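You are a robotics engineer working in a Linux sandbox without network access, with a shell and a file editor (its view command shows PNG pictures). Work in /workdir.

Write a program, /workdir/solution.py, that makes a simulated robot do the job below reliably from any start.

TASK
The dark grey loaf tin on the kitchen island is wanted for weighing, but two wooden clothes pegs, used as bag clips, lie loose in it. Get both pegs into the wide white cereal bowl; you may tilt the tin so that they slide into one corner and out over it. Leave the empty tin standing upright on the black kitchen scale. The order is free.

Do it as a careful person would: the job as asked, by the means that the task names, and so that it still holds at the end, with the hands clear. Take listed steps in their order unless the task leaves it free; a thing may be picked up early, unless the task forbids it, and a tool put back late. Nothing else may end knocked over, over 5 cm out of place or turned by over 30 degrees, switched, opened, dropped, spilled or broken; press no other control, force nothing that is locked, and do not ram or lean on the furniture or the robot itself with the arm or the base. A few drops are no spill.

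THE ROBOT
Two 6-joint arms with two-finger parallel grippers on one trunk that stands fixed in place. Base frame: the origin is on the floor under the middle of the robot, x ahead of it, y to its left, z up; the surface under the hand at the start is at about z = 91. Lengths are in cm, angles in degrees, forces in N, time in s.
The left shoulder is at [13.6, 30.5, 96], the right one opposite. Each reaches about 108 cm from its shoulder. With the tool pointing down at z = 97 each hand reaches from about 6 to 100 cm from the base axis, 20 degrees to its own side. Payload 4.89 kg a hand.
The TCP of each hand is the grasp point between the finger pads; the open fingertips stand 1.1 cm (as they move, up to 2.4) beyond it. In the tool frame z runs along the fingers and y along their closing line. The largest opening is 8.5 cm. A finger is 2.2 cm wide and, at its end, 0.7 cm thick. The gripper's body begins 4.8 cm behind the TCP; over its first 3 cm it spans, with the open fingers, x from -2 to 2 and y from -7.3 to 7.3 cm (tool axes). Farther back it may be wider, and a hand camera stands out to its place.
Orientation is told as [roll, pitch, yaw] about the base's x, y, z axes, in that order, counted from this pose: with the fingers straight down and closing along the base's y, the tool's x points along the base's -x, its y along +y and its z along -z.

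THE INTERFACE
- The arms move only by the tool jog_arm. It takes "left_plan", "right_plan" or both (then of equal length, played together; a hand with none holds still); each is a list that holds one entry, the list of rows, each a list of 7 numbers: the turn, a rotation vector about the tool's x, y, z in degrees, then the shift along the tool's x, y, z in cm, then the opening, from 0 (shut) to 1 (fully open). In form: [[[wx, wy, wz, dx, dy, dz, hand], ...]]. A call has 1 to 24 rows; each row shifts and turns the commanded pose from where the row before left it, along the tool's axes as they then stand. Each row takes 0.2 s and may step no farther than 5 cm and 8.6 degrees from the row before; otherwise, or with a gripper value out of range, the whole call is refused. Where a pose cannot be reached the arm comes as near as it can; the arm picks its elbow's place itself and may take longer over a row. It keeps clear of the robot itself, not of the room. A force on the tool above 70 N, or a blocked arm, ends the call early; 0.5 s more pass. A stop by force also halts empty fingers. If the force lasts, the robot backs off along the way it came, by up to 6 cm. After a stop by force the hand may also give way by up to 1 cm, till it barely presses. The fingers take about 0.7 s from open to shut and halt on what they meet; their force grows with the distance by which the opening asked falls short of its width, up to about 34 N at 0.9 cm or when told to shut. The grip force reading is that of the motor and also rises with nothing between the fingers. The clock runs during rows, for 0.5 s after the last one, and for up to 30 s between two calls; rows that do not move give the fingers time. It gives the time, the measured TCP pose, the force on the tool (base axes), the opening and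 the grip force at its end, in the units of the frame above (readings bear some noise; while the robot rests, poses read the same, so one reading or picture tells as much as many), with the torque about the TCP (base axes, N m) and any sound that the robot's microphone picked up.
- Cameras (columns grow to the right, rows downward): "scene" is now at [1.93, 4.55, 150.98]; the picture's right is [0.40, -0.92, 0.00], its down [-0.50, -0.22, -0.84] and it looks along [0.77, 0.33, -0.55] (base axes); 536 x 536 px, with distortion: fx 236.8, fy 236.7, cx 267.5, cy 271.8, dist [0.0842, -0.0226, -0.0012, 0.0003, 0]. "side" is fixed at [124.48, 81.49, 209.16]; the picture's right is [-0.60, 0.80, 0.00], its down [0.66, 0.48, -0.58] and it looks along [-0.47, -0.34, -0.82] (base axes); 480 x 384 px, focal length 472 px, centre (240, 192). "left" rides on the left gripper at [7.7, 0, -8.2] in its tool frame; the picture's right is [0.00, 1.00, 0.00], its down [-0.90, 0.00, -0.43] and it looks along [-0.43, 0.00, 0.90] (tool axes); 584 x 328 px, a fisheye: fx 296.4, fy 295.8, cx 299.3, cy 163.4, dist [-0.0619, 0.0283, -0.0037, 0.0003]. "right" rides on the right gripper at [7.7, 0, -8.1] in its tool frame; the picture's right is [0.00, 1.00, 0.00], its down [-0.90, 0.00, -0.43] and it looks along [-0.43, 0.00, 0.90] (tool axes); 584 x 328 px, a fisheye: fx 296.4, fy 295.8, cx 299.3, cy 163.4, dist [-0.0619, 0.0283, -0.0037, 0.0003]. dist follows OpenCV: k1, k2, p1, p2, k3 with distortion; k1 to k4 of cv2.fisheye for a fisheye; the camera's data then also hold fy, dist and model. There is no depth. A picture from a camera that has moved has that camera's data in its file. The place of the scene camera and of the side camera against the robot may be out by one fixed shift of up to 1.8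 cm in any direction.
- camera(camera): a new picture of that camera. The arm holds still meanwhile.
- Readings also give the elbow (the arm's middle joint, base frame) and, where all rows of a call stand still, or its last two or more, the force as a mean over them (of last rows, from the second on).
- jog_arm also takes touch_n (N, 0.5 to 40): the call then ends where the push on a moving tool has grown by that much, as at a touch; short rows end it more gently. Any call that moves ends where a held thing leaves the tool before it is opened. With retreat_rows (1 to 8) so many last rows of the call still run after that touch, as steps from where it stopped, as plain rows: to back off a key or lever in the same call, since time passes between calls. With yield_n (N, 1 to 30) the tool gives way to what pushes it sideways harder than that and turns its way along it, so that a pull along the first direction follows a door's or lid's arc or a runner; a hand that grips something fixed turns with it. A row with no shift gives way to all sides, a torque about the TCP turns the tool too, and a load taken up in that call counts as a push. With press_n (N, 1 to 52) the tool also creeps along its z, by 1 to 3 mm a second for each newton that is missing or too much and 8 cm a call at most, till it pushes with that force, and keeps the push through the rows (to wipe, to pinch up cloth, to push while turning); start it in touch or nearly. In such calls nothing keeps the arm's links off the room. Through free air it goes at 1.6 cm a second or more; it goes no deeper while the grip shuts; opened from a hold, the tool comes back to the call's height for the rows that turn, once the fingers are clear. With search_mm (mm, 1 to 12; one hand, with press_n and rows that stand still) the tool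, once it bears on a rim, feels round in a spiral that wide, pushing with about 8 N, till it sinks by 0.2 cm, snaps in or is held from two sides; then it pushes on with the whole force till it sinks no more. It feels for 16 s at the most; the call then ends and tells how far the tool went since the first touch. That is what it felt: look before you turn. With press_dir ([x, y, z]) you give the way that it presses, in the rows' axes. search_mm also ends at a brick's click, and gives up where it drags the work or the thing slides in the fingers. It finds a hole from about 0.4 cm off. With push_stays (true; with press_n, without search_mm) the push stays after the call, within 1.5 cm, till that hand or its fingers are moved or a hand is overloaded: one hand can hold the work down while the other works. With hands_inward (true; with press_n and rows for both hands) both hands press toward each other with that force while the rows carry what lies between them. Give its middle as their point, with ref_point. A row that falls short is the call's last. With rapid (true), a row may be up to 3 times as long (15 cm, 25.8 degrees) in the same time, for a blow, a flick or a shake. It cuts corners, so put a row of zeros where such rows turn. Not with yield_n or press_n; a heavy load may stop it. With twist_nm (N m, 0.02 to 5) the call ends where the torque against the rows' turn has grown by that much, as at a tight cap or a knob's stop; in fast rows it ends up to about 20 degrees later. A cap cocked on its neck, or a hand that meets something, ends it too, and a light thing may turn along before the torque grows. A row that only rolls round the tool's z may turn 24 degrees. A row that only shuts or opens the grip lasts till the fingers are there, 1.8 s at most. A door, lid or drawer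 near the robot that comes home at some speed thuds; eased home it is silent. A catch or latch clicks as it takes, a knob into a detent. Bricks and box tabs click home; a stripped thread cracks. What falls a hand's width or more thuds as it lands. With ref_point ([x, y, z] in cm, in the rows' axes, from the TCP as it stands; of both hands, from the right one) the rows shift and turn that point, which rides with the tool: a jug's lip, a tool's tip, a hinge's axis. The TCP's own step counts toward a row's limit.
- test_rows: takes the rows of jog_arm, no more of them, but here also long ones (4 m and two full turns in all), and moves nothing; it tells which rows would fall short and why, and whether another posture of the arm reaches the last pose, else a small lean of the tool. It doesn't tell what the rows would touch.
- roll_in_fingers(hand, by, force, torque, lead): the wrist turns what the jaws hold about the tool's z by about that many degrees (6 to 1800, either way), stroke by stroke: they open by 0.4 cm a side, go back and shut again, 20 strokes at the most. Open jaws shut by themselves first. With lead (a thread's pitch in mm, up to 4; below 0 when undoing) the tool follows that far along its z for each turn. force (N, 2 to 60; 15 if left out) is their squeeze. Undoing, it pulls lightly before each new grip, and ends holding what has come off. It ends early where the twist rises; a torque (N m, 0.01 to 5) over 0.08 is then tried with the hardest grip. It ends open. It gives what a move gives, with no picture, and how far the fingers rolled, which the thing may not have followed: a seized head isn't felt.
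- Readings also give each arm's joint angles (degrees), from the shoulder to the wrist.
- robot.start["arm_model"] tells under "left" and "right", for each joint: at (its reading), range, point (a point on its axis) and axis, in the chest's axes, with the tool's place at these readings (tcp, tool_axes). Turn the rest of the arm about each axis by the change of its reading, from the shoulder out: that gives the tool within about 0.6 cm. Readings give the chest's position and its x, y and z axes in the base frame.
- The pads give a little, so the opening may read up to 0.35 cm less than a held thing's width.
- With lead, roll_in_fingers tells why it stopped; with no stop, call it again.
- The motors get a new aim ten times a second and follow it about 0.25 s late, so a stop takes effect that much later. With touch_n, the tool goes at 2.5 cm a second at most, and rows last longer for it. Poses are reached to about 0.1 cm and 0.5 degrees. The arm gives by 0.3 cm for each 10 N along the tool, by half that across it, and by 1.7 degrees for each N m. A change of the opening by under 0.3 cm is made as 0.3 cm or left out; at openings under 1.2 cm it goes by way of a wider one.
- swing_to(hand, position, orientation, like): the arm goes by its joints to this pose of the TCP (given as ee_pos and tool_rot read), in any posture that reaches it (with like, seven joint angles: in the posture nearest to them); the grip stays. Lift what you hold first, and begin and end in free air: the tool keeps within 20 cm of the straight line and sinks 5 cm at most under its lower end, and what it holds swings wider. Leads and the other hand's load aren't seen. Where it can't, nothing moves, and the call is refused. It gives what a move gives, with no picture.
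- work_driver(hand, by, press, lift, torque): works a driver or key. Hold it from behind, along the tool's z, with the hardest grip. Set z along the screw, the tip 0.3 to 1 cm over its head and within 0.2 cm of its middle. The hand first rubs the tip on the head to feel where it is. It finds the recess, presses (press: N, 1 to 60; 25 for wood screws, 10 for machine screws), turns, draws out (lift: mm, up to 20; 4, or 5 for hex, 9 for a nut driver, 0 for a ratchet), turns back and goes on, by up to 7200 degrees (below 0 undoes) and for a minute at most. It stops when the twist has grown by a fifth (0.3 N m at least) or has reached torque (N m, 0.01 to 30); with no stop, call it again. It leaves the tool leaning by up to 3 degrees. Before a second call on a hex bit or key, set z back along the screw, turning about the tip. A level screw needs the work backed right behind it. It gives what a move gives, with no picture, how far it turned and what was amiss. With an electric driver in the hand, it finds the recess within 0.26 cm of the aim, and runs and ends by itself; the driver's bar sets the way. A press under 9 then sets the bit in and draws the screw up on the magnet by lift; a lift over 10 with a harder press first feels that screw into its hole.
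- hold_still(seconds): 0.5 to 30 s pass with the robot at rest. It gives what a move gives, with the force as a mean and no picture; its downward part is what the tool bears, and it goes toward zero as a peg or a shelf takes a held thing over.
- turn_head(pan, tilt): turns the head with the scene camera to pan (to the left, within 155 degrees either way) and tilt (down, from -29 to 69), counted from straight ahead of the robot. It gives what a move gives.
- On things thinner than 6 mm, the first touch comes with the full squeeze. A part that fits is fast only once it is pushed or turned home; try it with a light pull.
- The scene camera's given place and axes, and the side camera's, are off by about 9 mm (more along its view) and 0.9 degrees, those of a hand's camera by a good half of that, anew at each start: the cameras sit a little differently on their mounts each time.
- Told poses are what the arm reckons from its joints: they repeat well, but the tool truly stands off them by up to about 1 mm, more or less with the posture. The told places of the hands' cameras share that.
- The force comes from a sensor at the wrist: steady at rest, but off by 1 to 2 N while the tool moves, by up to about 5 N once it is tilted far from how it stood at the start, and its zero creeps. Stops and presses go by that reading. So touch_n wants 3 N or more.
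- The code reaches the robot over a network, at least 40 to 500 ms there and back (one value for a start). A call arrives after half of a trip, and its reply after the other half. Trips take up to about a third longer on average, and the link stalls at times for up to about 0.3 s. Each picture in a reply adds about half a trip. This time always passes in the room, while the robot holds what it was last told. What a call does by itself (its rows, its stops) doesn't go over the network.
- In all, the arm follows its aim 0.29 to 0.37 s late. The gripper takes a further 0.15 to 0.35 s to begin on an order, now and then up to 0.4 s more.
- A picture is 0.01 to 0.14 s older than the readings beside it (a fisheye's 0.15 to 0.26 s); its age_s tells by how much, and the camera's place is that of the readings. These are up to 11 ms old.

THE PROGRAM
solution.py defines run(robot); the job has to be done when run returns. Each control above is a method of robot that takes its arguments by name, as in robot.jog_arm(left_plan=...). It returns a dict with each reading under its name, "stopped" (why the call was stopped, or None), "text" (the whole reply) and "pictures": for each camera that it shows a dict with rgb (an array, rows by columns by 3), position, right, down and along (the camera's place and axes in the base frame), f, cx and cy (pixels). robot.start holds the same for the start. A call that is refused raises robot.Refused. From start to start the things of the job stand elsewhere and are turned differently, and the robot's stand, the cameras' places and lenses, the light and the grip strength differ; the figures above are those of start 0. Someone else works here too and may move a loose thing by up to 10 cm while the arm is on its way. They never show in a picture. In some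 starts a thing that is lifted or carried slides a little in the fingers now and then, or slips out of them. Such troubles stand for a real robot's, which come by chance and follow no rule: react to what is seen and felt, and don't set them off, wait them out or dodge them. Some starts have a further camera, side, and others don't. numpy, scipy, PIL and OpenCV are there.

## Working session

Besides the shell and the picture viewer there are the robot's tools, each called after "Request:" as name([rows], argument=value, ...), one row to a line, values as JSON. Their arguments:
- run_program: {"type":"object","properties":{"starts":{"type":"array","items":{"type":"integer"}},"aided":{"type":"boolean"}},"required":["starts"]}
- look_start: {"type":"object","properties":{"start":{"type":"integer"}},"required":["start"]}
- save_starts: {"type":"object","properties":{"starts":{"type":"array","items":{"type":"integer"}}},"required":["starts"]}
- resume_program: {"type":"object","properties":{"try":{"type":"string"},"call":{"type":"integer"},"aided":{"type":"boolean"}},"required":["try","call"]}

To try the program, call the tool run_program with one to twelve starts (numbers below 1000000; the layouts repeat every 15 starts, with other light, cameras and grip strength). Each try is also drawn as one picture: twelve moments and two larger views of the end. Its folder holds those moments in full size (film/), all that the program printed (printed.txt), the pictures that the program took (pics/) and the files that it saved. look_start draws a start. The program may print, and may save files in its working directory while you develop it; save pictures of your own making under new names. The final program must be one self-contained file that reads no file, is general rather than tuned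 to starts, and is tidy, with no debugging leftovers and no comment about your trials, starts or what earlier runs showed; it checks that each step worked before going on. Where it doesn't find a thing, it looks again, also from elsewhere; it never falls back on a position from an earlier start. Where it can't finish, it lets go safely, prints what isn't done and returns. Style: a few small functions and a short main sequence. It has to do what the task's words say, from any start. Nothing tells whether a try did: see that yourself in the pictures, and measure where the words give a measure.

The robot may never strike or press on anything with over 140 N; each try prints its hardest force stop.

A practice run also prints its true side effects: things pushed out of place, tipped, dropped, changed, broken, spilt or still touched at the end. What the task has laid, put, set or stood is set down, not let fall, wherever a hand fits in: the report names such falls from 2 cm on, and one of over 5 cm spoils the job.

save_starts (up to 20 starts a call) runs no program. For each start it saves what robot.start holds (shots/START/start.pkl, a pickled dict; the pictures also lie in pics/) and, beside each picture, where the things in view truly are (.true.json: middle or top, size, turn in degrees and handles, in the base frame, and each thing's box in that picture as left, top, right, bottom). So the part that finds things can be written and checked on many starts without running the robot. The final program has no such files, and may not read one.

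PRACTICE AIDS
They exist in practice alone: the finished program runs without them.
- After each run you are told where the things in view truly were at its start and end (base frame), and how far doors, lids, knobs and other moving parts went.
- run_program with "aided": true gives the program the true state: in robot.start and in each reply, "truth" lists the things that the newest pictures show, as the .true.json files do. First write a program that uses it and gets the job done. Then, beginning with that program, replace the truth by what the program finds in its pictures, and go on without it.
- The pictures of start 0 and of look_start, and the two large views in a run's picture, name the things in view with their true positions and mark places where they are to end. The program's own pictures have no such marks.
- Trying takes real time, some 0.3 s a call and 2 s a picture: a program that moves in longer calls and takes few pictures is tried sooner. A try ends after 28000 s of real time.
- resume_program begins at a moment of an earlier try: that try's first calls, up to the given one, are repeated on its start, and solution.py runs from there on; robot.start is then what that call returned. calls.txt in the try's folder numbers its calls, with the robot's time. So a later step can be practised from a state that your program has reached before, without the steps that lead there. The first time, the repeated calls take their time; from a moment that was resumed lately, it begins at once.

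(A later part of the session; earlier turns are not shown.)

View /workdir/v/side.png

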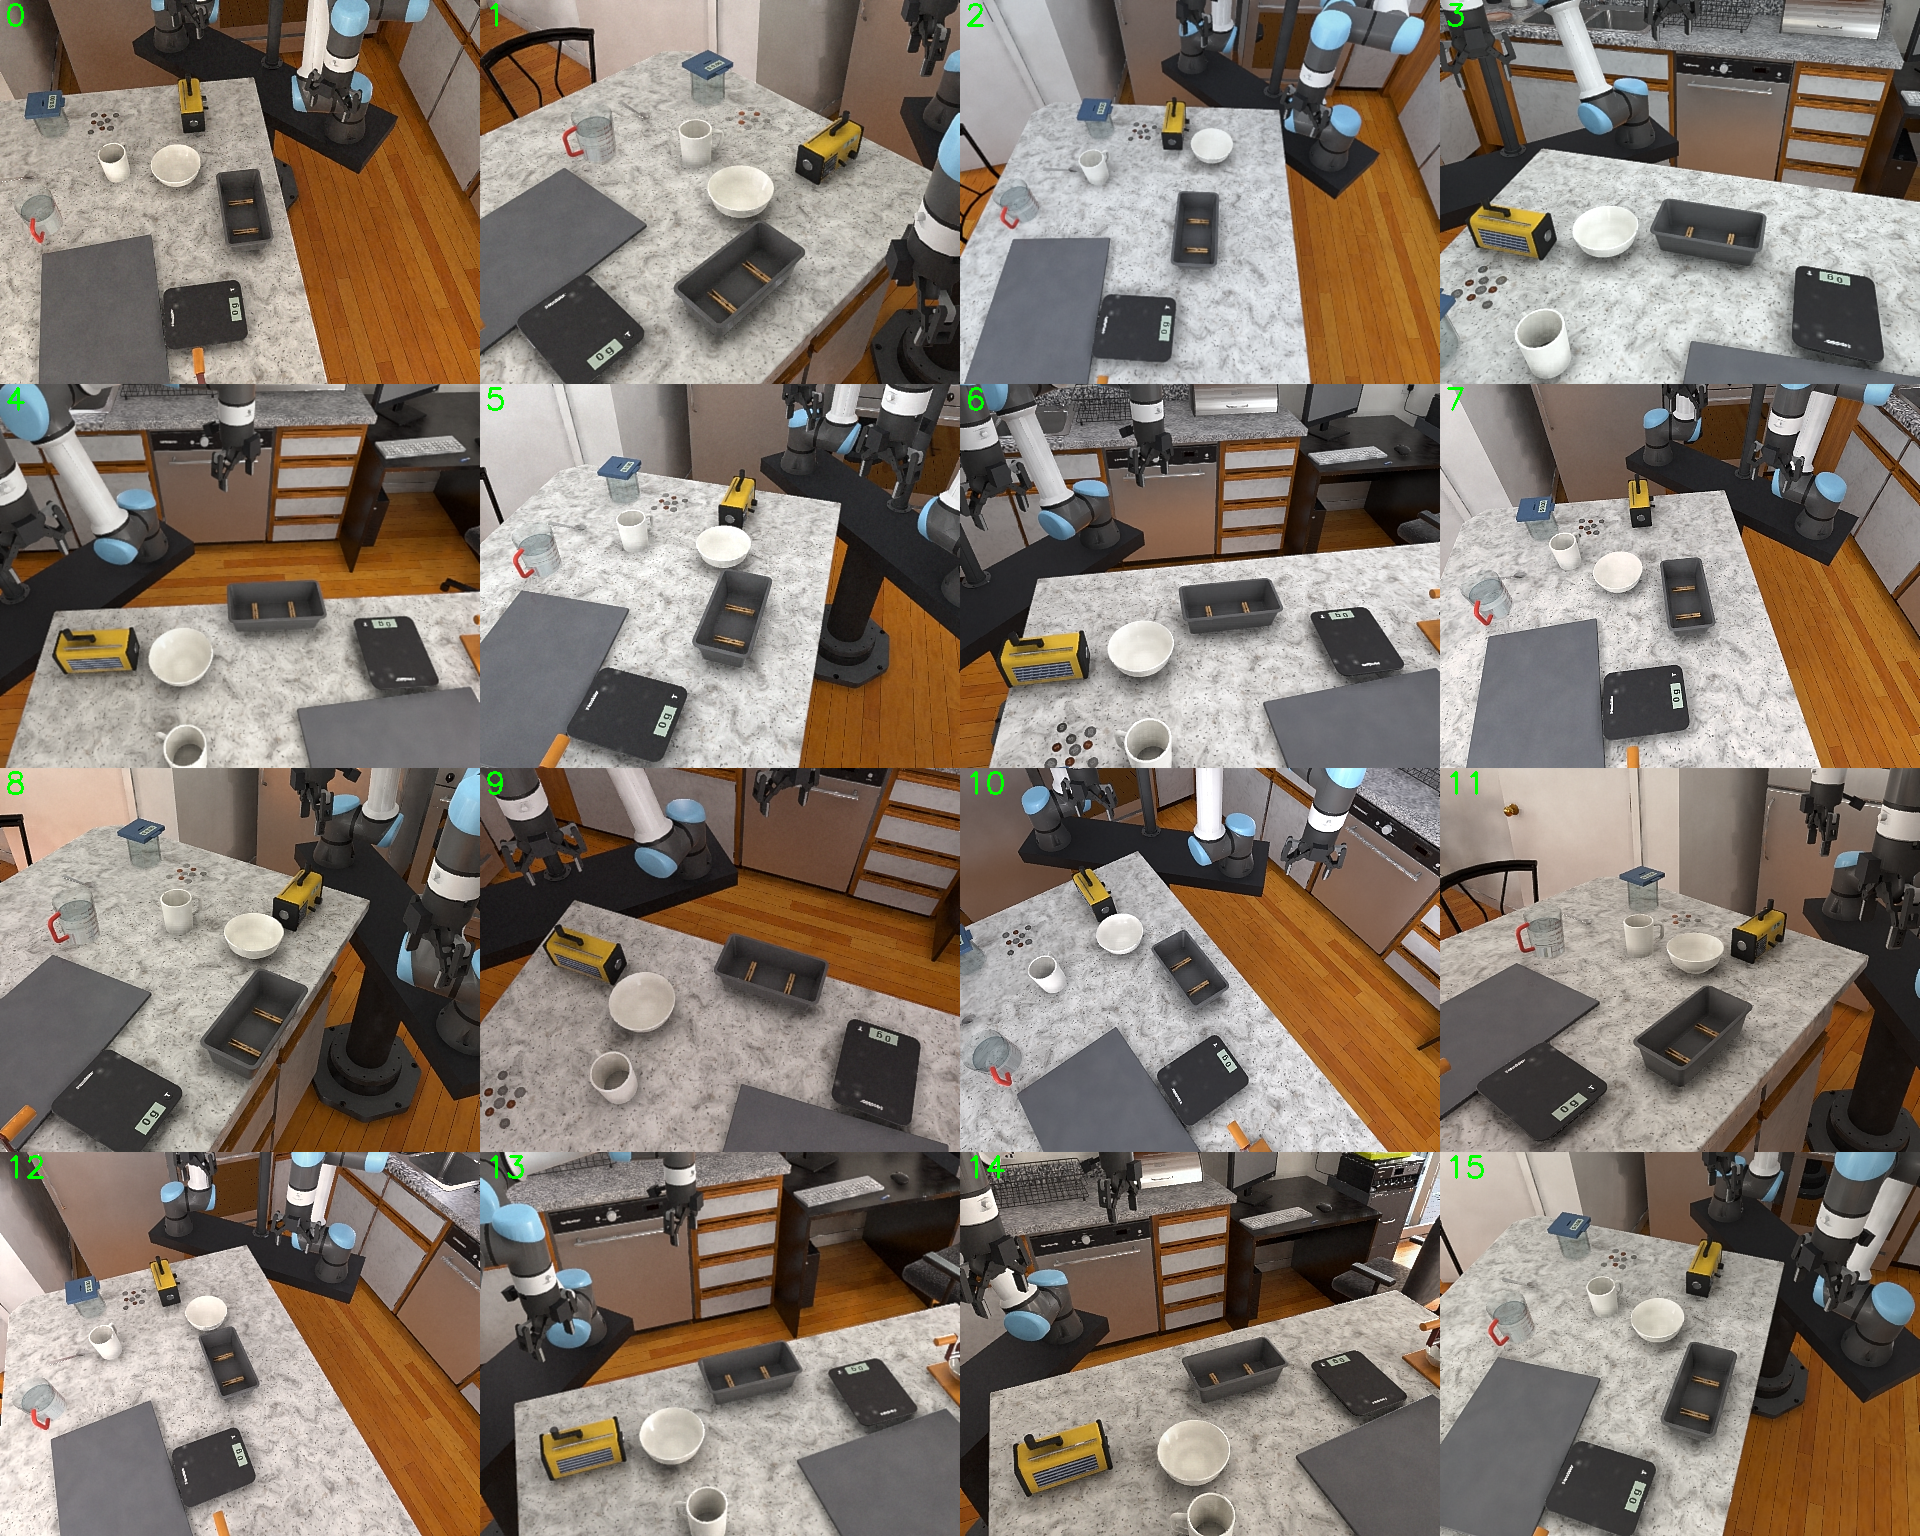

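View /workdir/v/scene0.png

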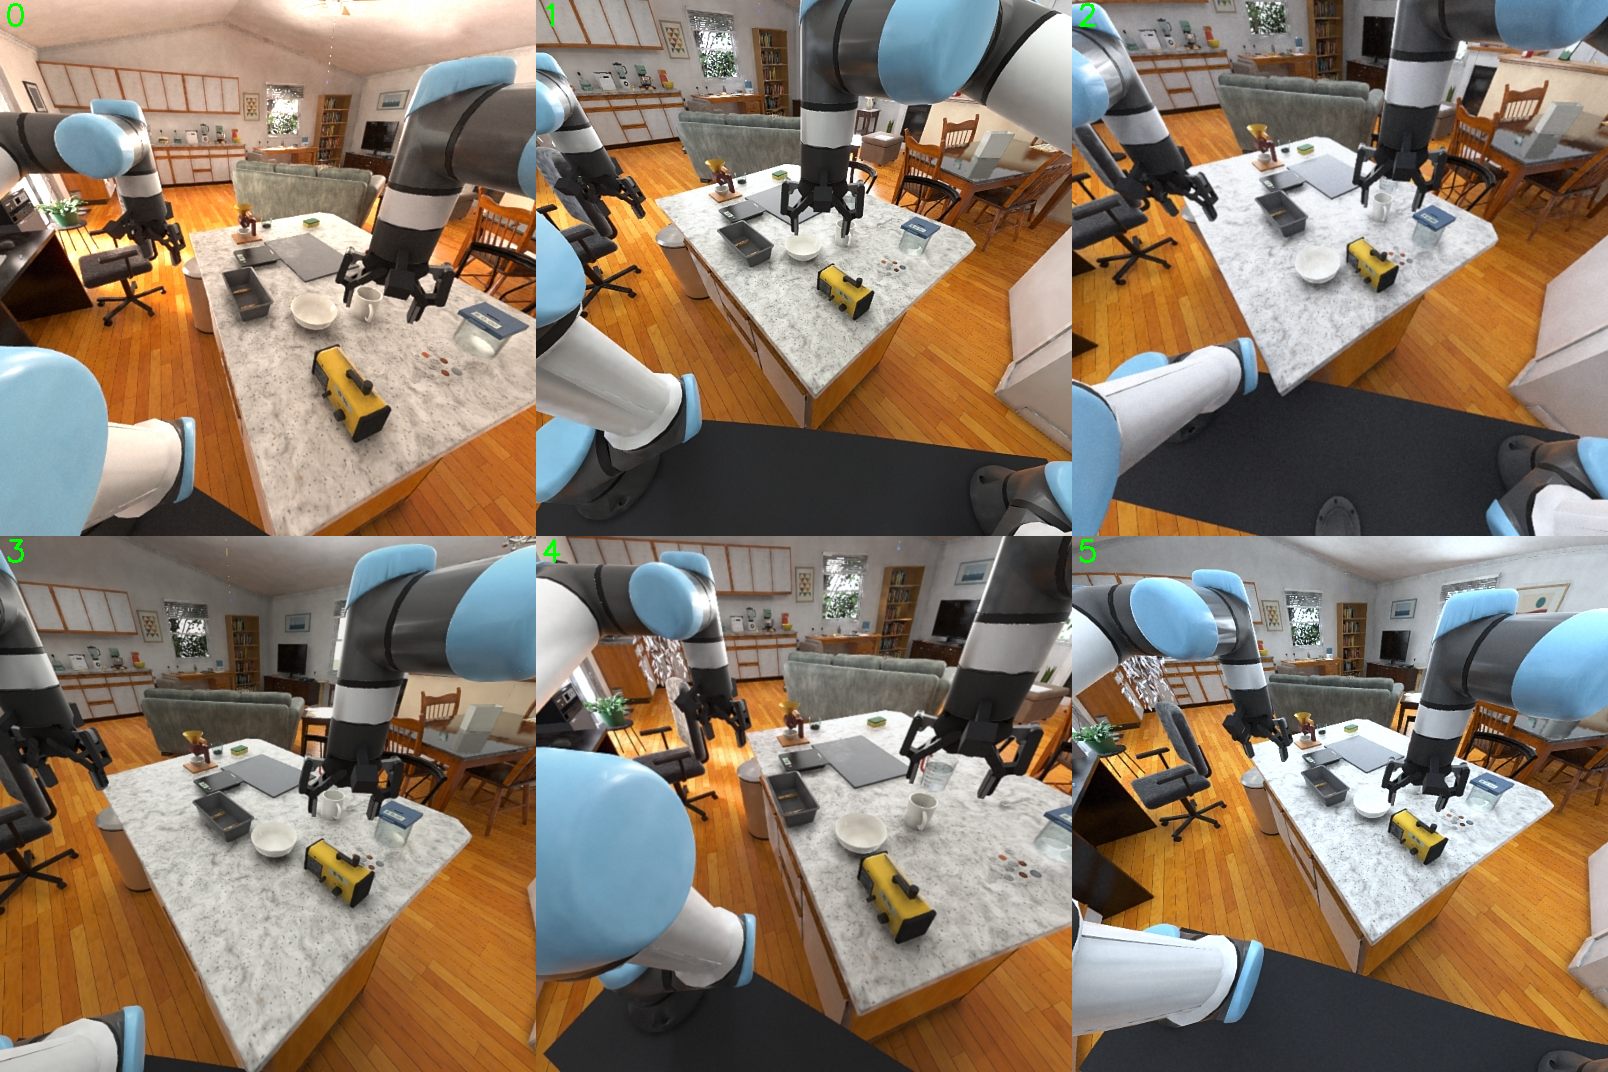

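```bash
cd /workdir; cat > kin.py <<'E'
import pickle, numpy as np
from scipy.spatial.transform import Rotation as Rot
from scipy.optimize import least_squares
st=pickle.load(open('shots/0/start.pkl','rb'))
M=st['arm_model']['left']; chest=np.array(st['chest position'])
def fk(q):
    p=np.array(M['tcp'],float); R=np.array(M['tool_axes'],float).T
    for i in reversed(range(7)):
        ax=np.array(M['axis'][i]); 
        if not ax.any(): continue
        r=Rot.from_rotvec(ax/np.linalg.norm(ax)*np.radians(q[i]-M['at'][i])).as_matrix()
        p=r@(p-M['point'][i])+M['point'][i]; R=r@R
    return p+chest,R
def ik(p,R,q0=None):
    idx=[0,1,3,4,5,6]; rng=np.array(M['range'])[idx]
    def f(x):
        q=np.zeros(7); q[idx]=x; pp,RR=fk(q)
        return np.r_[pp-p,30*Rot.from_matrix(RR@R.T).as_rotvec()]
    r=least_squares(f,np.array(q0)[idx],bounds=(rng[:,0],rng[:,1]))
    q=np.zeros(7); q[idx]=r.x
    return q,np.linalg.norm(r.fun)
if __name__=='__main__':
    u=np.array([1,1,0])/2**.5; v=np.array([-1,1,0])/2**.5; Z=np.array([0,0,1.])
    for c in ([111.4,32.8,0],[107.9,36.3,0],[104.7,46.6,0]):
      c=np.array(c); print(c)
      for name,off,n,t in [('long mid',6*v,v,u),('long -3',6*v-3*u,v,u),('long -6',6*v-6*u,v,u),('end mid',-12*u,-u,-v),('end +2',-12*u+2*v,-u,-v)]:
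        out=[]
        for th in (0,15,25,35,45):
            a=np.radians(8); dn=-Z*np.cos(a)-n*np.sin(a)
            z=dn*np.cos(np.radians(th))+t*np.sin(np.radians(th))
            x=t*np.cos(np.radians(th))-dn*np.sin(np.radians(th))
            R=np.c_[x,np.cross(z,x),z]
            best=None
            for j6 in (-130,130):
                q,e=ik(c+off+[0,0,101.5],R,[10,50,0,40,90,90,j6])
                if best is None or e<best[1]: best=(q,e)
            out.append('%d:%.1f(el %.0f j6 %.0f)'%(th,best[1],best[0][3],best[0][6]))
        print('  ',name,out)
E
python3 kin.py
```

```text
[111.4  32.8   0. ]
   long mid ['0:8.2(el 2 j6 -141)', '15:4.9(el 2 j6 -139)', '25:2.9(el 2 j6 -139)', '35:1.2(el 2 j6 -139)', '45:0.0(el 8 j6 -140)']
   long -3 ['0:6.7(el 2 j6 -140)', '15:3.5(el 2 j6 -138)', '25:1.5(el 2 j6 -137)', '35:0.0(el 10 j6 -137)', '45:0.0(el 25 j6 -138)']
   long -6 ['0:5.2(el 2 j6 -139)', '15:2.1(el 2 j6 -136)', '25:0.1(el 2 j6 -135)', '35:0.0(el 25 j6 -136)', '45:0.0(el 34 j6 -137)']
   end mid ['0:6.6(el 2 j6 137)', '15:2.5(el 2 j6 136)', '25:0.0(el 6 j6 135)', '35:0.0(el 32 j6 136)', '45:0.0(el 42 j6 137)']
   end +2 ['0:5.3(el 2 j6 137)', '15:1.3(el 2 j6 135)', '25:0.0(el 23 j6 134)', '35:0.0(el 39 j6 135)', '45:0.0(el 48 j6 136)']
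[107.9  36.3   0. ]
   long mid ['0:5.6(el 2 j6 -143)', '15:2.1(el 2 j6 -141)', '25:0.0(el 2 j6 -140)', '35:0.0(el 27 j6 -140)', '45:0.0(el 36 j6 -142)']
   long -3 ['0:4.0(el 2 j6 -142)', '15:0.6(el 2 j6 -140)', '25:0.0(el 25 j6 -139)', '35:0.0(el 37 j6 -139)', '45:0.0(el 44 j6 -141)']
   long -6 ['0:2.5(el 2 j6 -141)', '15:0.0(el 18 j6 -138)', '25:0.0(el 35 j6 -137)', '35:0.0(el 44 j6 -138)', '45:0.0(el 50 j6 -139)']
   end mid ['0:3.6(el 2 j6 136)', '15:0.0(el 14 j6 134)', '25:0.0(el 36 j6 133)', '35:0.0(el 47 j6 133)', '45:0.0(el 55 j6 135)']
   end +2 ['0:2.4(el 2 j6 135)', '15:0.0(el 26 j6 133)', '25:0.0(el 42 j6 132)', '35:0.0(el 52 j6 132)', '45:0.0(el 60 j6 134)']
[104.7  46.6   0. ]
   long mid ['0:3.8(el 2 j6 -150)', '15:0.0(el 7 j6 -147)', '25:0.0(el 32 j6 -146)', '35:0.0(el 44 j6 -147)', '45:0.0(el 51 j6 -148)']
   long -3 ['0:2.1(el 2 j6 -149)', '15:0.0(el 27 j6 -146)', '25:0.0(el 42 j6 -145)', '35:0.0(el 51 j6 -146)', '45:0.0(el 57 j6 -147)']
   long -6 ['0:0.4(el 2 j6 -148)', '15:0.0(el 38 j6 -145)', '25:0.0(el 49 j6 -144)', '35:0.0(el 57 j6 -144)', '45:0.0(el 63 j6 -146)']
   end mid ['0:0.3(el 2 j6 130)', '15:0.0(el 38 j6 127)', '25:0.0(el 49 j6 126)', '35:0.0(el 58 j6 126)', '45:0.0(el 64 j6 127)']
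   end +2 ['0:0.0(el 18 j6 129)', '15:0.0(el 43 j6 126)', '25:0.0(el 54 j6 125)', '35:0.0(el 62 j6 124)', '45:0.0(el 68 j6 125)']
```

```bash
cd /workdir; cat > solution.py <<'E'
import numpy as np, pickle
from scipy.spatial.transform import Rotation as Rot
R0=np.diag([-1.,1,-1])
def rot(rpy): return Rot.from_euler('xyz',rpy,degrees=True).as_matrix()@R0
class Arm:
    def __init__(s,robot): s.r=robot; s.last=robot.start; s.grip=1.
    def pose(s): return np.array(s.last['left_ee_pos']),rot(s.last['left_tool_rot'])
    def move(s,p,R,grip=None,step=4.,**kw):
        p=np.array(p,float); p0,Ra=s.pose()
        if grip is not None: s.grip=grip
        w=Rot.from_matrix(Ra.T@R).as_rotvec()
        n=int(max(1,np.ceil(np.linalg.norm(p-p0)/step),np.ceil(np.degrees(np.linalg.norm(w))/8)))
        rows=[]
        for i in range(n):
            Ri=Ra@Rot.from_rotvec(w*i/n).as_matrix()
            rows.append([*map(float,np.degrees(w/n)),*map(float,Ri.T@(p-p0)/n),s.grip])
        for i in range(0,n,24):
            s.last=s.r.jog_arm(left_plan=[rows[i:i+24]],**kw)
        print('move',p.round(1),'->',s.last['left_ee_pos'],s.last['left_tool_rot'],s.last['stopped'],list(s.last['pictures']))
        return s.last
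def run(robot):
    a=Arm(robot); T={}
    for t in robot.start['truth']: T.setdefault(t['name'],t)
    tin=np.array(T['loaf tin']['centre']); bowl=np.array(T['cereal bowl']['centre']); sc=np.array(T['kitchen scale pan']['top'])
    out=[]
    def shot():
        r=robot.camera(camera='left'); out.append(r); 
    a.move([tin[0],tin[1],118],rot([0,0,-45])); print(a.last['text']); shot(); print(out[-1]['text'], out[-1].keys())
    a.move([tin[0]-3,tin[1]+3,112],rot([0,0,-45])@Rot.from_euler('y',20,degrees=True).as_matrix()); shot()
    a.move([tin[0],tin[1],104],rot([0,0,-45]),grip=0.4); shot()
    a.move([bowl[0],bowl[1],112],rot([0,0,-45]),grip=1); shot()
    a.move([bowl[0],bowl[1],103],rot([0,0,-45]),grip=0); shot()
    a.move([tin[0],tin[1],118],rot([0,0,-135]),grip=1); shot()
    a.move([sc[0]-8,sc[1],115],rot([0,-30,0])@Rot.from_euler('z',150,degrees=True).as_matrix()); print(a.last['text']); shot()
    a.move([sc[0]-3,sc[1],104],rot([0,-30,0])@Rot.from_euler('z',150,degrees=True).as_matrix()); shot()
    print(robot.test_rows(left_plan=[[[0,0,0,0,0,30,1]]]))
    pickle.dump(out,open('shots.pkl','wb'))
E
```

```text
(no output)
```

Request:
run_program(starts=[0], aided=true)

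```text
start 0: the program ran to its end; ended at 19 s after 17 calls; force stops 0; side effects: none; picture: runs/002_start0/film.png
truly, at the start (base frame, cm): clothes peg middle [61.5, 36.1, 91.9], turned 135.0 degrees; cereal bowl middle [64.5, 14.0, 94.1], turned -60.0 degrees; clothes peg middle [68.6, 43.1, 91.9], turned 135.0 degrees; loaf tin middle [65.1, 39.6, 94.5], turned -135.0 degrees; kitchen scale pan top [96.0, 48.2, 94.0], turned -135.0 degrees; radio crank middle [39.5, -1.5, 102.1], turned to -0.0 degrees (shut 0.0, open 360.0); crank weather radio middle [41.9, 0.8, 95.8], turned -135.0 degrees; radio switch middle [39.2, 4.4, 94.3], turned to -0.0 degrees (shut 0.0, open 30.0); radio band dial middle [35.8, 1.0, 94.0], turned to 0.0 degrees (shut 0.0, open 120.0); nickel coin middle [57.8, -19.7, 91.1], turned -137.0 degrees; quarter coin middle [63.1, -16.9, 91.1], turned 136.0 degrees; nickel coin middle [61.2, -20.2, 91.1], turned 117.0 degrees; penny coin middle [60.3, -23.0, 91.1], turned 155.0 degrees
truly, at the end (base frame, cm): clothes peg middle [61.5, 36.1, 91.9], turned 135.0 degrees; cereal bowl middle [64.5, 14.0, 94.1], turned -60.0 degrees; clothes peg middle [68.6, 43.1, 91.9], turned 135.0 degrees; loaf tin middle [65.1, 39.6, 94.5], turned -135.0 degrees; kitchen scale pan top [96.0, 48.2, 94.0], turned -135.0 degrees; kitchen scale middle [94.8, 49.5, 92.5], turned -135.0 degrees; kitchen scale tare button middle [85.6, 51.3, 94.1], slid to -0.0 (shut 0.0, open 0.2); coffee mill crank middle [108.5, 60.4, 105.9], turned to -0.0 degrees (shut 0.0, open 360.0); radio crank middle [39.5, -1.5, 102.1], turned to -0.0 degrees (shut 0.0, open 360.0); crank weather radio middle [41.9, 0.8, 95.8], turned -135.0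 degrees; grey pastry board middle [110.3, 28.3, 91.6], turned 139.0 degrees; coffee mill middle [115.3, 65.8, 100.3], turned -135.0 degrees; radio switch middle [39.2, 4.4, 94.3], turned to -0.0 degrees (shut 0.0, open 30.0); radio band dial middle [35.8, 1.0, 94.0], turned to 0.0 degrees (shut 0.0, open 120.0); grounds cup middle [114.3, 66.7, 94.1], turned 135.0 degrees; nickel coin middle [57.8, -19.7, 91.1], turned -137.0 degrees
truly, parts that move: radio crank turns from 0 (shut) to 360 (open) degrees: -0 at the start, -0 to -0 on the way, -0 at the end; radio switch turns from 0 (shut) to 30 (open) degrees: -0 at the start, -0 to -0 on the way, -0 at the end; radio band dial turns from 0 (shut) to 120 (open) degrees: 0 at the start, 0 to 0 on the way, 0 at the end; kitchen scale tare button slides from 0 (shut) to 2 (open) mm: -0 at the start, -0 to -0 on the way, -0 at the end; coffee mill crank turns from 0 (shut) to 360 (open) degrees: -0 at the start, -0 to -0 on the way, -0 at the end
h': '', 'truth': [{'name': 'clothes peg', 'centre': [61.5, 36.1, 91.9], 'size': [7.2, 1.2, 1.0], 'yaw': 135.0, 'tilt': 0, 'foot_top_z': [91.4, 92.4]}, {'name': 'cereal bowl', 'centre': [64.5, 14.0, 94.1], 'size': [15.0, 14.3, 6.1], 'yaw': -60.0, 'tilt': 0, 'foot_top_z': [91.0, 97.1]}, {'name': 'clothes peg', 'centre': [68.6, 43.1, 91.9], 'size': [7.2, 1.2, 1.0], 'yaw': 135.0, 'tilt': 0, 'foot_top_z': [91.4, 92.4]}, {'name': 'loaf tin', 'centre': [65.1, 39.6, 94.5], 'size': [25.0, 13.0, 7.0], 'yaw': -135.0, 'tilt': 0, 'foot_top_z': [91.0, 98.0]}, {'name': 'kitchen scale pan', 'top': [96.0, 48.2, 94.0], 'size': [13.6, 12.0], 'yaw': -135.0}, {'name': 'kitchen scale', 'centre': [94.8, 49.5, 92.5], 'size': [16.0, 20.0, 3.0], 'yaw': -135.0, 'tilt': 0, 'foot_top_z': [91.0, 94.0]},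 {'name': 'kitchen scale tare button', 'centre': [85.6, 51.3, 94.1], 'handles': [[85.6, 51.3, 94.3]], 'moves': 'slides', 'axis': [0.0, 0.0, -1.0], 'now': -0.0, 'shut_open': [0.0, 0.2]}, {'name': 'coffee mill crank', 'centre': [108.5, 60.4, 105.9], 'handles': [[107.1, 59.0, 108.3]], 'moves': 'turns', 'axis': [0.71, 0.71, 0.0], 'pivot': [114.6, 66.5, 101.6], 'now': -0.0, 'shut_open': [0.0, 360.0]}, {'name': 'radio crank', 'centre': [39.5, -1.5, 102.1], 'handles': [[38.3, -2.7, 103.1]], 'moves': 'turns', 'axis': [0.0, 0.0, -1.0], 'pivot': [41.7, 0.7, 101.0], 'now': -0.0, 'shut_open': [0.0, 360.0]}, {'name': 'crank weather radio', 'centre': [41.9, 0.8, 95.8], 'size': [18.0, 7.4, 9.7], 'yaw': -135.0, 'tilt': 0, 'foot_top_z': [91.0, 100.6]}, {'name': 'grey pastry board', 'centre': [110.3, 28.3, 91.6], 'size': [30.0, 42.0, 1.2], 'yaw': 139.0, 'tilt': 0, 'foot_top_z': [91.0, 92.2]}, {'name': 'coffee mill', 'centre': [115.3, 65.8, 100.3], 'size': [13.0, 15.0, 18.7], 'yaw': -135.0, 'tilt': 0, 'foot_top_z': [91.0, 109.7]}, {'name': 'radio switch', 'centre': [39.2, 4.4, 94.3], 'handles': [[38.5, 5.0, 94.0]], 'moves': 'turns', 'axis': [0.71, 0.71, 0.0], 'pivot': [39.8, 3.7, 94.5], 'now': -0.0, 'shut_open': [0.0, 30.0]}, {'name': 'radio band dial', 'centre': [35.8, 1.0, 94.0], 'handles': [[35.6, 1.2, 94.0]], 'moves': 'turns', 'axis': [0.71, -0.71, 0.0], 'pivot': [36.4, 0.4, 94.0], 'now': 0.0, 'shut_open': [0.0, 120.0]}, {'name': 'grounds cup', 'centre': [114.3, 66.7, 94.1], 'size': [8.0, 7.6, 3.7], 'yaw': 135.0, 'tilt': 0, 'foot_top_z': [92.2, 95.9]}, {'name': 'nickel coin', 'centre': [57.8, -19.7, 91.1], 'size': [2.1, 2.1, 0.2], 'yaw': -137.0, 'tilt': 0, 'foot_top_z': [91.0, 91.2]}], 'pictures': {}}
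```

```bash
cd /workdir; ls runs/002_start0 runs/002_start0/*/; cut -c1-400 runs/002_start0/printed.txt; cat runs/002_start0/calls.txt | cut -c1-200; python3 -c "
import cv2,glob,numpy as np
fs=sorted(glob.glob('runs/002_start0/pics/*left.png'));print(fs)
ims=[cv2.imread(f) for f in fs][-8:]
cv2.imwrite('v/a.png',np.vstack([np.hstack(ims[i:i+2]) for i in range(0,8,2)]))"
```

```text
runs/002_start0:
calls.txt
film
film.png
pics
printed.txt
shots.pkl
solution.py

runs/002_start0/film/:
00_0s.png
01_0s.png
02_6s.png
03_6s.png
04_6s.png
05_6s.png
06_14s.png
07_14s.png
08_14s.png
09_14s.png
10_19s.png
11_19s.png

runs/002_start0/pics/:
000_left.json
000_left.png
000_right.json
000_right.png
000_scene.json
000_scene.png
000_side.json
000_side.png
002_left.json
002_left.png
004_left.json
004_left.png
007_left.json
007_left.png
009_left.json
009_left.png
011_left.json
011_left.png
014_left.json
014_left.png
016_left.json
016_left.png
018_left.json
018_left.png
move [ 65.1  39.6 118. ] -> [65.13, 39.53, 118.02] [0.2, 0.2, -45.0] None []
t: 2.2
left_ee_pos: [65.13, 39.53, 118.02]
left_tool_rot: [0.2, 0.2, -45.0]
left_ft_force: [-0.4, -0.2, -0.2]
left_moment: [0.02, -0.06, 0.0]
left_opening: 8.5
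left_gripper_force: 0.1
left_joint angles: [-10.6, 11.8, 0.0, 71.5, 83.4, 90.3, -55.6]
left_elbow: [14.7, 42.9, 137.6]
right_ee_pos: [38.81, -0.3, 123.18]
right_tool_rot: [0.0, 0.0, 0.0]
right_ft_force: [0.1, -0.3, -0.1]
right_moment: [0.04, 0.01, 0.0]
right_opening: 8.5
right_gripper_force: 0.0
right_joint angles: [37.2, 4.3, 0.0, 72.4, 76.8, 90.0, 37.2]
right_elbow: [8.1, -39.51, 138.4]
left joints allow a turn about the tool's z of: [120.0, -230.0]
chest position: [0.02, -0.02, 95.98]
chest axes: [[1.0, -0.0002, -0.0001], [0.0002, 1.0, 0.0001], [0.0001, -0.0001, 1.0]]
head pan, tilt: [23.4, 33.2]
taken dict_keys(['stopped', 'text', 'taken', 'truth', 'pictures'])
move [ 62.1  42.6 112. ] -> [62.06, 42.64, 112.01] [-0.2, 19.5, -45.2] None []
move [ 65.1  39.6 104. ] -> [65.04, 39.64, 103.98] [-0.1, 0.1, -45.0] None []
move [ 64.5  14.  112. ] -> [64.57, 13.92, 111.86] [0.0, 0.3, -45.0] None []
move [ 64.5  14.  103. ] -> [64.57, 13.98, 103.06] [0.0, 0.0, -45.0] None []
move [ 65.1  39.6 118. ] -> [64.93, 39.68, 117.95] [0.2, 0.0, -134.9] None []
move [ 88.   48.2 115. ] -> [88.0, 48.13, 115.02] [15.8, 25.6, -146.5] None []
t: 16.9
left_ee_pos: [88.0, 48.13, 115.02]
left_tool_rot: [15.8, 25.6, -146.5]
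left_ft_force: [0.0, -1.0, 0.1]
left_moment: [0.09, 0.0, 0.07]
left_opening: 8.5
left_gripper_force: 0.2
left_joint angles: [-16.0, 29.6, 0.0, 62.9, 121.5, 82.3, -164.1]
left_elbow: [26.4, 47.09, 132.89]
right_ee_pos: [38.79, -0.29, 123.19]
right_tool_rot: [0.0, 0.0, 0.0]
right_ft_force: [-0.3, 0.2, 0.1]
right_moment: [-0.03, -0.04, 0.0]
right_opening: 8.5
right_gripper_force: 0.1
right_joint angles: [37.2, 4.3, 0.0, 72.4, 76.8, 90.0, 37.2]
right_elbow: [8.1, -39.51, 138.4]
left joints allow a turn about the tool's z of: [10.0, -340.0]
chest position: [0.01, -0.01, 95.98]
chest axes: [[1.0, 0.0, 0.0], [0.0, 1.0, 0.0], [0.0, 0.0, 1.0]]
head pan, tilt: [23.4, 33.2]
move [ 93.   48.2 104. ] -> [93.07, 48.23, 104.0] [16.3, 25.8, -146.2] None []
{'stopped': None, 'text': 'every row is in reach', 'every row is in reach': '', 'truth': [{'name': 'clothes peg', 'centre': [61.5, 36.1, 91.9], 'size': [7.2, 1.2, 1.0], 'yaw': 135.0, 'tilt': 0, 'foot_top_z': [91.4, 92.4]}, {'name': 'cereal bowl', 'centre': [64.5, 14.0, 94.1], 'size': [15.0, 14.3, 6.1], 'yaw': -60.0, 'tilt': 0, 'foot_top_z': [91.0, 97.1]}, {'name': 'clothes peg', 'centre': [68.6, 4
1 2.2 s jog_arm
2 2.5 s camera
3 4.0 s jog_arm
4 4.1 s camera
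5 6.3 s jog_arm
6 6.4 s camera
7 8.7 s jog_arm
8 8.8 s camera
9 11.0 s jog_arm
10 11.1 s camera
11 14.4 s jog_arm
12 14.6 s camera
13 16.9 s jog_arm
14 17.0 s camera
15 18.7 s jog_arm
16 18.8 s camera
17 19.0 s test_rows
['runs/002_start0/pics/000_left.png', 'runs/002_start0/pics/002_left.png', 'runs/002_start0/pics/004_left.png', 'runs/002_start0/pics/007_left.png', 'runs/002_start0/pics/009_left.png', 'runs/002_start0/pics/011_left.png', 'runs/002_start0/pics/014_left.png', 'runs/002_start0/pics/016_left.png', 'runs/002_start0/pics/018_left.png']
```

View /workdir/v/a.png

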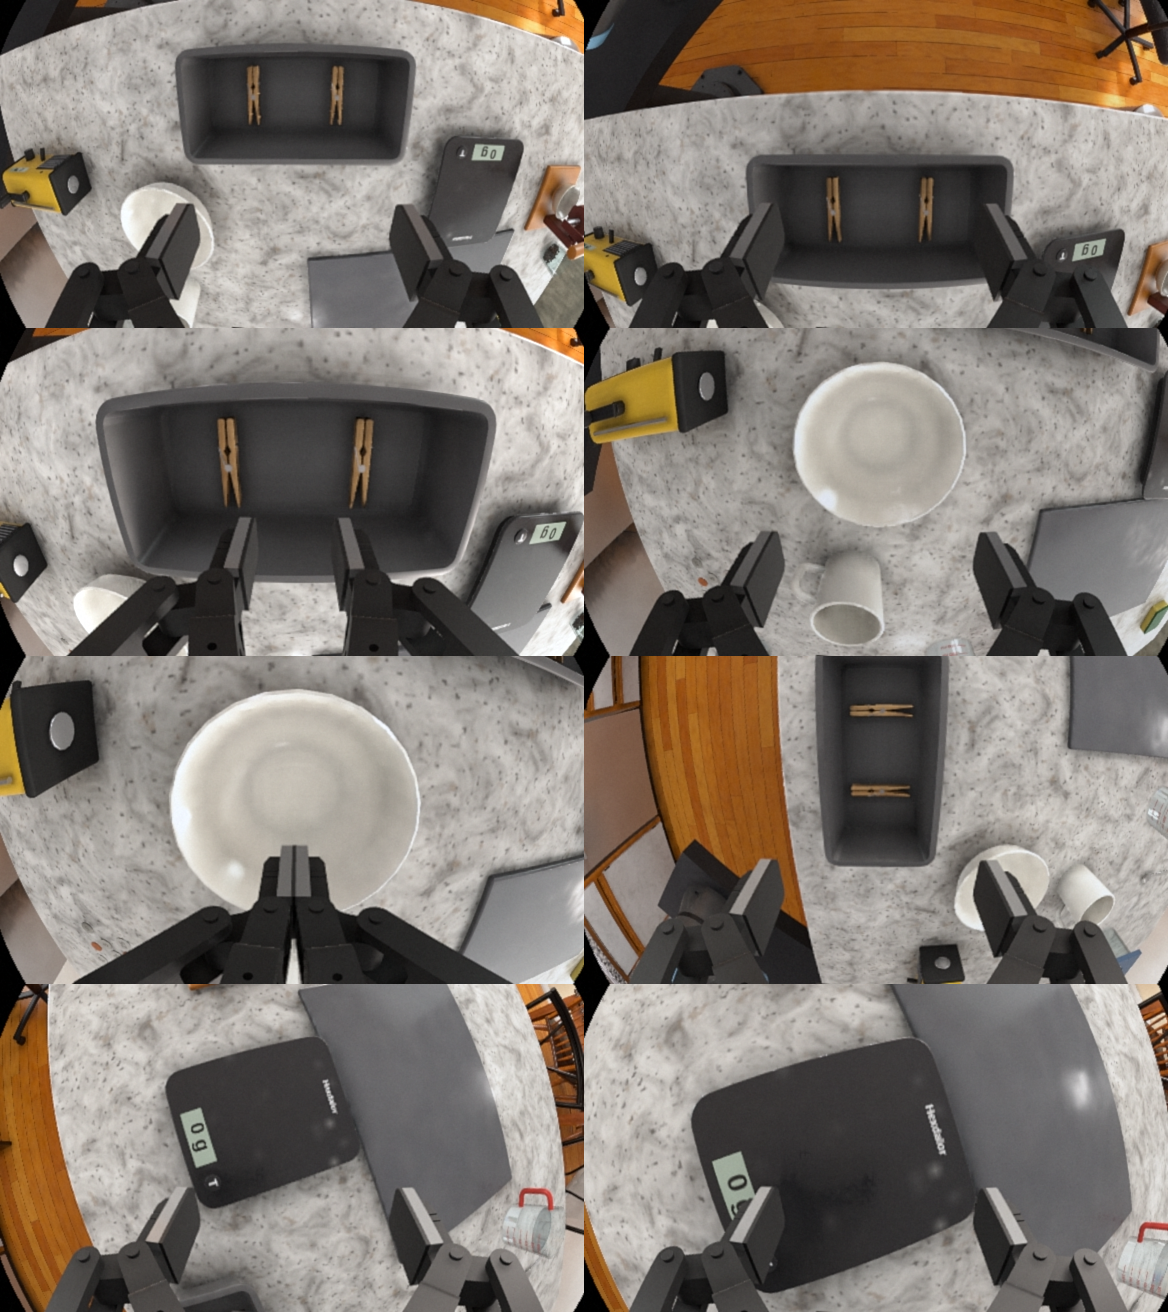

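View /workdir/runs/002_start0/film.png

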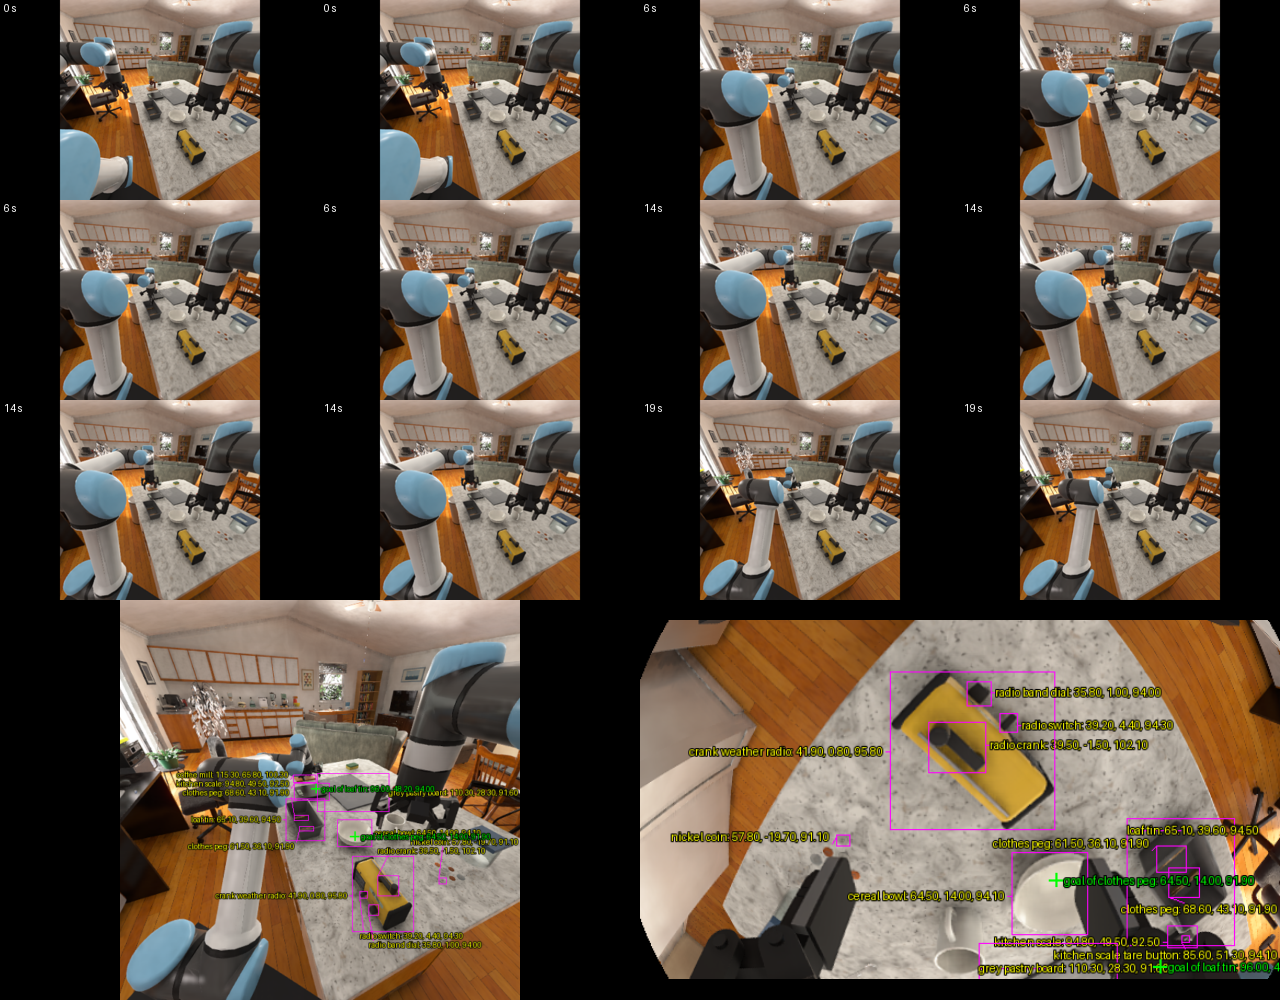

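```bash
cd /workdir; cat > vis.py <<'E'
import numpy as np, cv2, json, glob
def load(f):
    c=json.load(open(f[:-4]+'.json'))
    for k in ('position','right','down','along'): c[k]=np.array(c[k])
    c['rgb']=cv2.imread(f)[:,:,::-1].copy(); return c
def project(c,P):
    d=P-c['position']; x,y,z=d@c['right'],d@c['down'],d@c['along']
    k=c.get('dist',[0]*5)
    if c.get('model')=='fisheye':
        r=np.hypot(x,y)+1e-9; t=np.arctan2(r,z); s=t*(1+k[0]*t**2+k[1]*t**4+k[2]*t**6+k[3]*t**8)/r
        a,b=x*s,y*s
    else:
        x,y=x/z,y/z; r2=x*x+y*y; s=1+k[0]*r2+k[1]*r2**2+k[4]*r2**3
        a=x*s+2*k[2]*x*y+k[3]*(r2+2*x*x); b=y*s+k[2]*(r2+2*y*y)+2*k[3]*x*y
    return np.stack([c['f']*a+c['cx'],c.get('fy',c['f'])*b+c['cy']],-1)
def ortho(c,ctr,yaw,z,hu=16,hv=10,res=0.05):
    a,b=np.meshgrid(np.arange(-hu,hu,res),-np.arange(-hv,hv,res)); cs,sn=np.cos(np.radians(yaw)),np.sin(np.radians(yaw))
    P=np.stack([ctr[0]+a*cs-b*sn,ctr[1]+a*sn+b*cs,0*a+z],-1)
    m=project(c,P).astype(np.float32)
    im=cv2.remap(c['rgb'],m[...,0],m[...,1],cv2.INTER_CUBIC)[:,:,::-1].copy()
    im=(255*(im/255.)**0.7).astype(np.uint8)
    for u in range(-int(hu),int(hu)+1):
        for v in range(-int(hv),int(hv)+1):
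            cv2.circle(im,(int((u+hu)/res),int((hv-v)/res)),1 if (u%5 or v%5) else 2,(0,255,0) if (u%5 or v%5) else (0,0,255),-1)
    return im
E
python3 -c "
from vis import *
d='runs/002_start0/pics/'
a=load(d+'007_left.png');b=load(d+'011_left.png');c=load(d+'016_left.png')
r=[np.hstack([ortho(a,(65.1,39.6),45,98),ortho(a,(65.1,39.6),45,91.4)]),np.hstack([ortho(b,(64.5,14),45,97.1),ortho(c,(94.8,49.5),135,94)])]
cv2.imwrite('v/a.png',np.vstack(r))"
```

```text
(no output)
```

View /workdir/v/a.png

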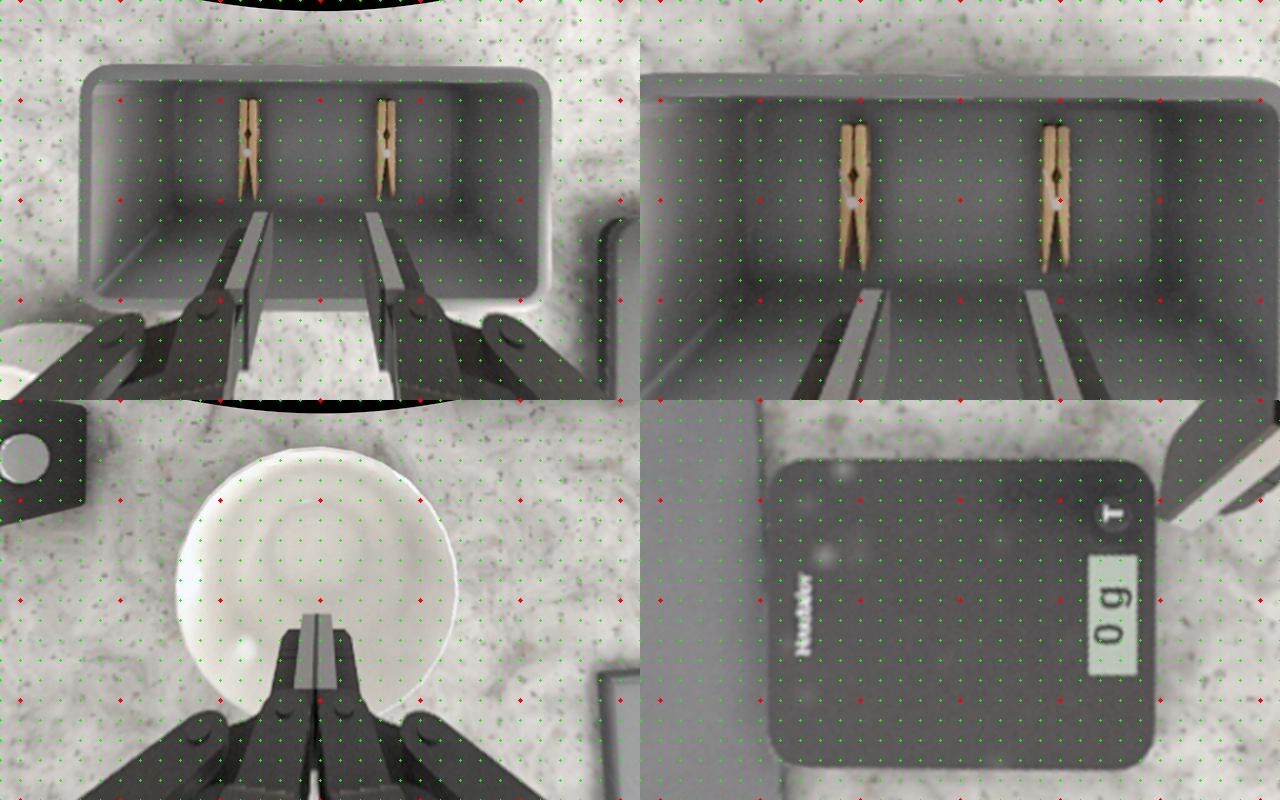

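```bash
cd /workdir; cat > base.py <<'E'
import numpy as np, pickle
from scipy.spatial.transform import Rotation as Rot
R0=np.diag([-1.,1,-1]); Z=np.array([0,0,1.])
def rot(rpy): return Rot.from_euler('xyz',rpy,degrees=True).as_matrix()@R0
class Arm:
    def __init__(s,robot): s.r=robot; s.last=robot.start; s.grip=1.
    def pose(s): return np.array(s.last['left_ee_pos']),rot(s.last['left_tool_rot'])
    def show(s,tag):
        L=s.last; print(tag,L['t'],L['left_ee_pos'],L['left_tool_rot'],'F',L['left_ft_force'],'M',L['left_moment'],'op',L['left_opening'],L['left_gripper_force'],'el',L['left_joint angles'][3],L['stopped'],[ (k,L[k]) for k in L if 'sound' in k])
    def move(s,p,R,grip=None,step=4.,still=0,**kw):
        p=np.array(p,float); p0,Ra=s.pose()
        if grip is not None: s.grip=grip
        w=Rot.from_matrix(Ra.T@R).as_rotvec()
        n=int(max(1,np.ceil(np.linalg.norm(p-p0)/step),np.ceil(np.degrees(np.linalg.norm(w))/8)))
        rows=[]
        for i in range(n):
            Ri=Ra@Rot.from_rotvec(w*i/n).as_matrix()
            rows.append([*map(float,np.degrees(w/n)),*map(float,Ri.T@(p-p0)/n),s.grip])
        rows+=[[0]*6+[s.grip]]*still
        for i in range(0,len(rows),24):
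            s.last=s.r.jog_arm(left_plan=[rows[i:i+24]],**kw)
            if s.last['stopped']: break
        s.show('move %s'%p.round(1))
        return s.last
    def hand(s,g,n=3):
        s.grip=g; s.last=s.r.jog_arm(left_plan=[[[0]*6+[g]]*n]); s.show('hand %.2f'%g)
    def truth(s,names=('loaf tin','clothes peg','cereal bowl'),cam='left'):
        r=s.r.camera(camera=cam)
        print('    ',[(t['name'][-4:],t['centre'],t['yaw'],t['tilt'],t['foot_top_z']) for t in r['truth'] if t['name'] in names])
        return r['truth']
def wall_rot(n,t,th,al):
    a=np.radians(al); dn=-Z*np.cos(a)-n*np.sin(a); th=np.radians(th)
    z=dn*np.cos(th)+t*np.sin(th); x=t*np.cos(th)-dn*np.sin(th)
    return np.c_[x,np.cross(z,x),z]
E
cat base.py > solution.py; cat >> solution.py <<'E'
def run(robot):
    a=Arm(robot); T={}
    for t in robot.start['truth']: T.setdefault(t['name'],t)
    pegs=[np.array(t['centre']) for t in robot.start['truth'] if t['name']=='clothes peg']
    tin=np.array(T['loaf tin']['centre']); bowl=np.array(T['cereal bowl']['centre']); sc=np.array(T['kitchen scale pan']['top'])
    u=np.array([1,1,0])/2**.5; v=np.array([-1,1,0])/2**.5
    R=rot([0,0,-45])
    for k,p in enumerate(pegs):
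        a.move([p[0],p[1],104],R,grip=0.4,still=2); a.truth()
        a.move([p[0],p[1],95.5],R)
        a.move([p[0],p[1],92],R,step=0.3,touch_n=4); print(a.last['text'][:300])
        z=a.pose()[0][2]
        a.move([p[0],p[1],z+0.4],R)
        a.hand(0); a.truth()
        a.move([p[0],p[1],102.5],R,still=1); a.truth()
        b=bowl+u*(1.2 if k else -1.2)
        a.move([b[0],b[1],102.5],R,still=1); a.truth()
        a.move([b[0],b[1],96.5],R)
        a.move([b[0],b[1],92],R,step=0.3,touch_n=4); a.truth()
        a.move(a.pose()[0]+[0,0,.2],R)
        a.hand(0.24); a.truth()
        a.move([b[0],b[1],104],R,still=1); a.truth()
    R=wall_rot(v,u,38,8)
    g=tin*[1,1,0]+5.7*v-4*u+Z*97
    a.move(g+Z*10,R,grip=0.6,still=2); a.truth()
    a.move(g+Z*4,R,still=2); a.truth()
    a.move(g,R,step=0.5,touch_n=5); a.truth()
    a.hand(0,6); a.truth()
    a.move(g+Z*5,R,step=1,still=4); a.truth(); a.truth(cam='side')
    d=(sc-tin)*[1,1,0]
    a.move(g+Z*5+d,R,step=2.5,still=4); a.truth()
    a.move(g+Z*2+d,R,step=0.2,touch_n=3); a.truth()
    a.hand(0.5,5); a.truth()
    a.move(g+d+Z*10-u*6,R,still=2); a.truth(); a.truth(cam='side')
E
```

```text
(no output)
```

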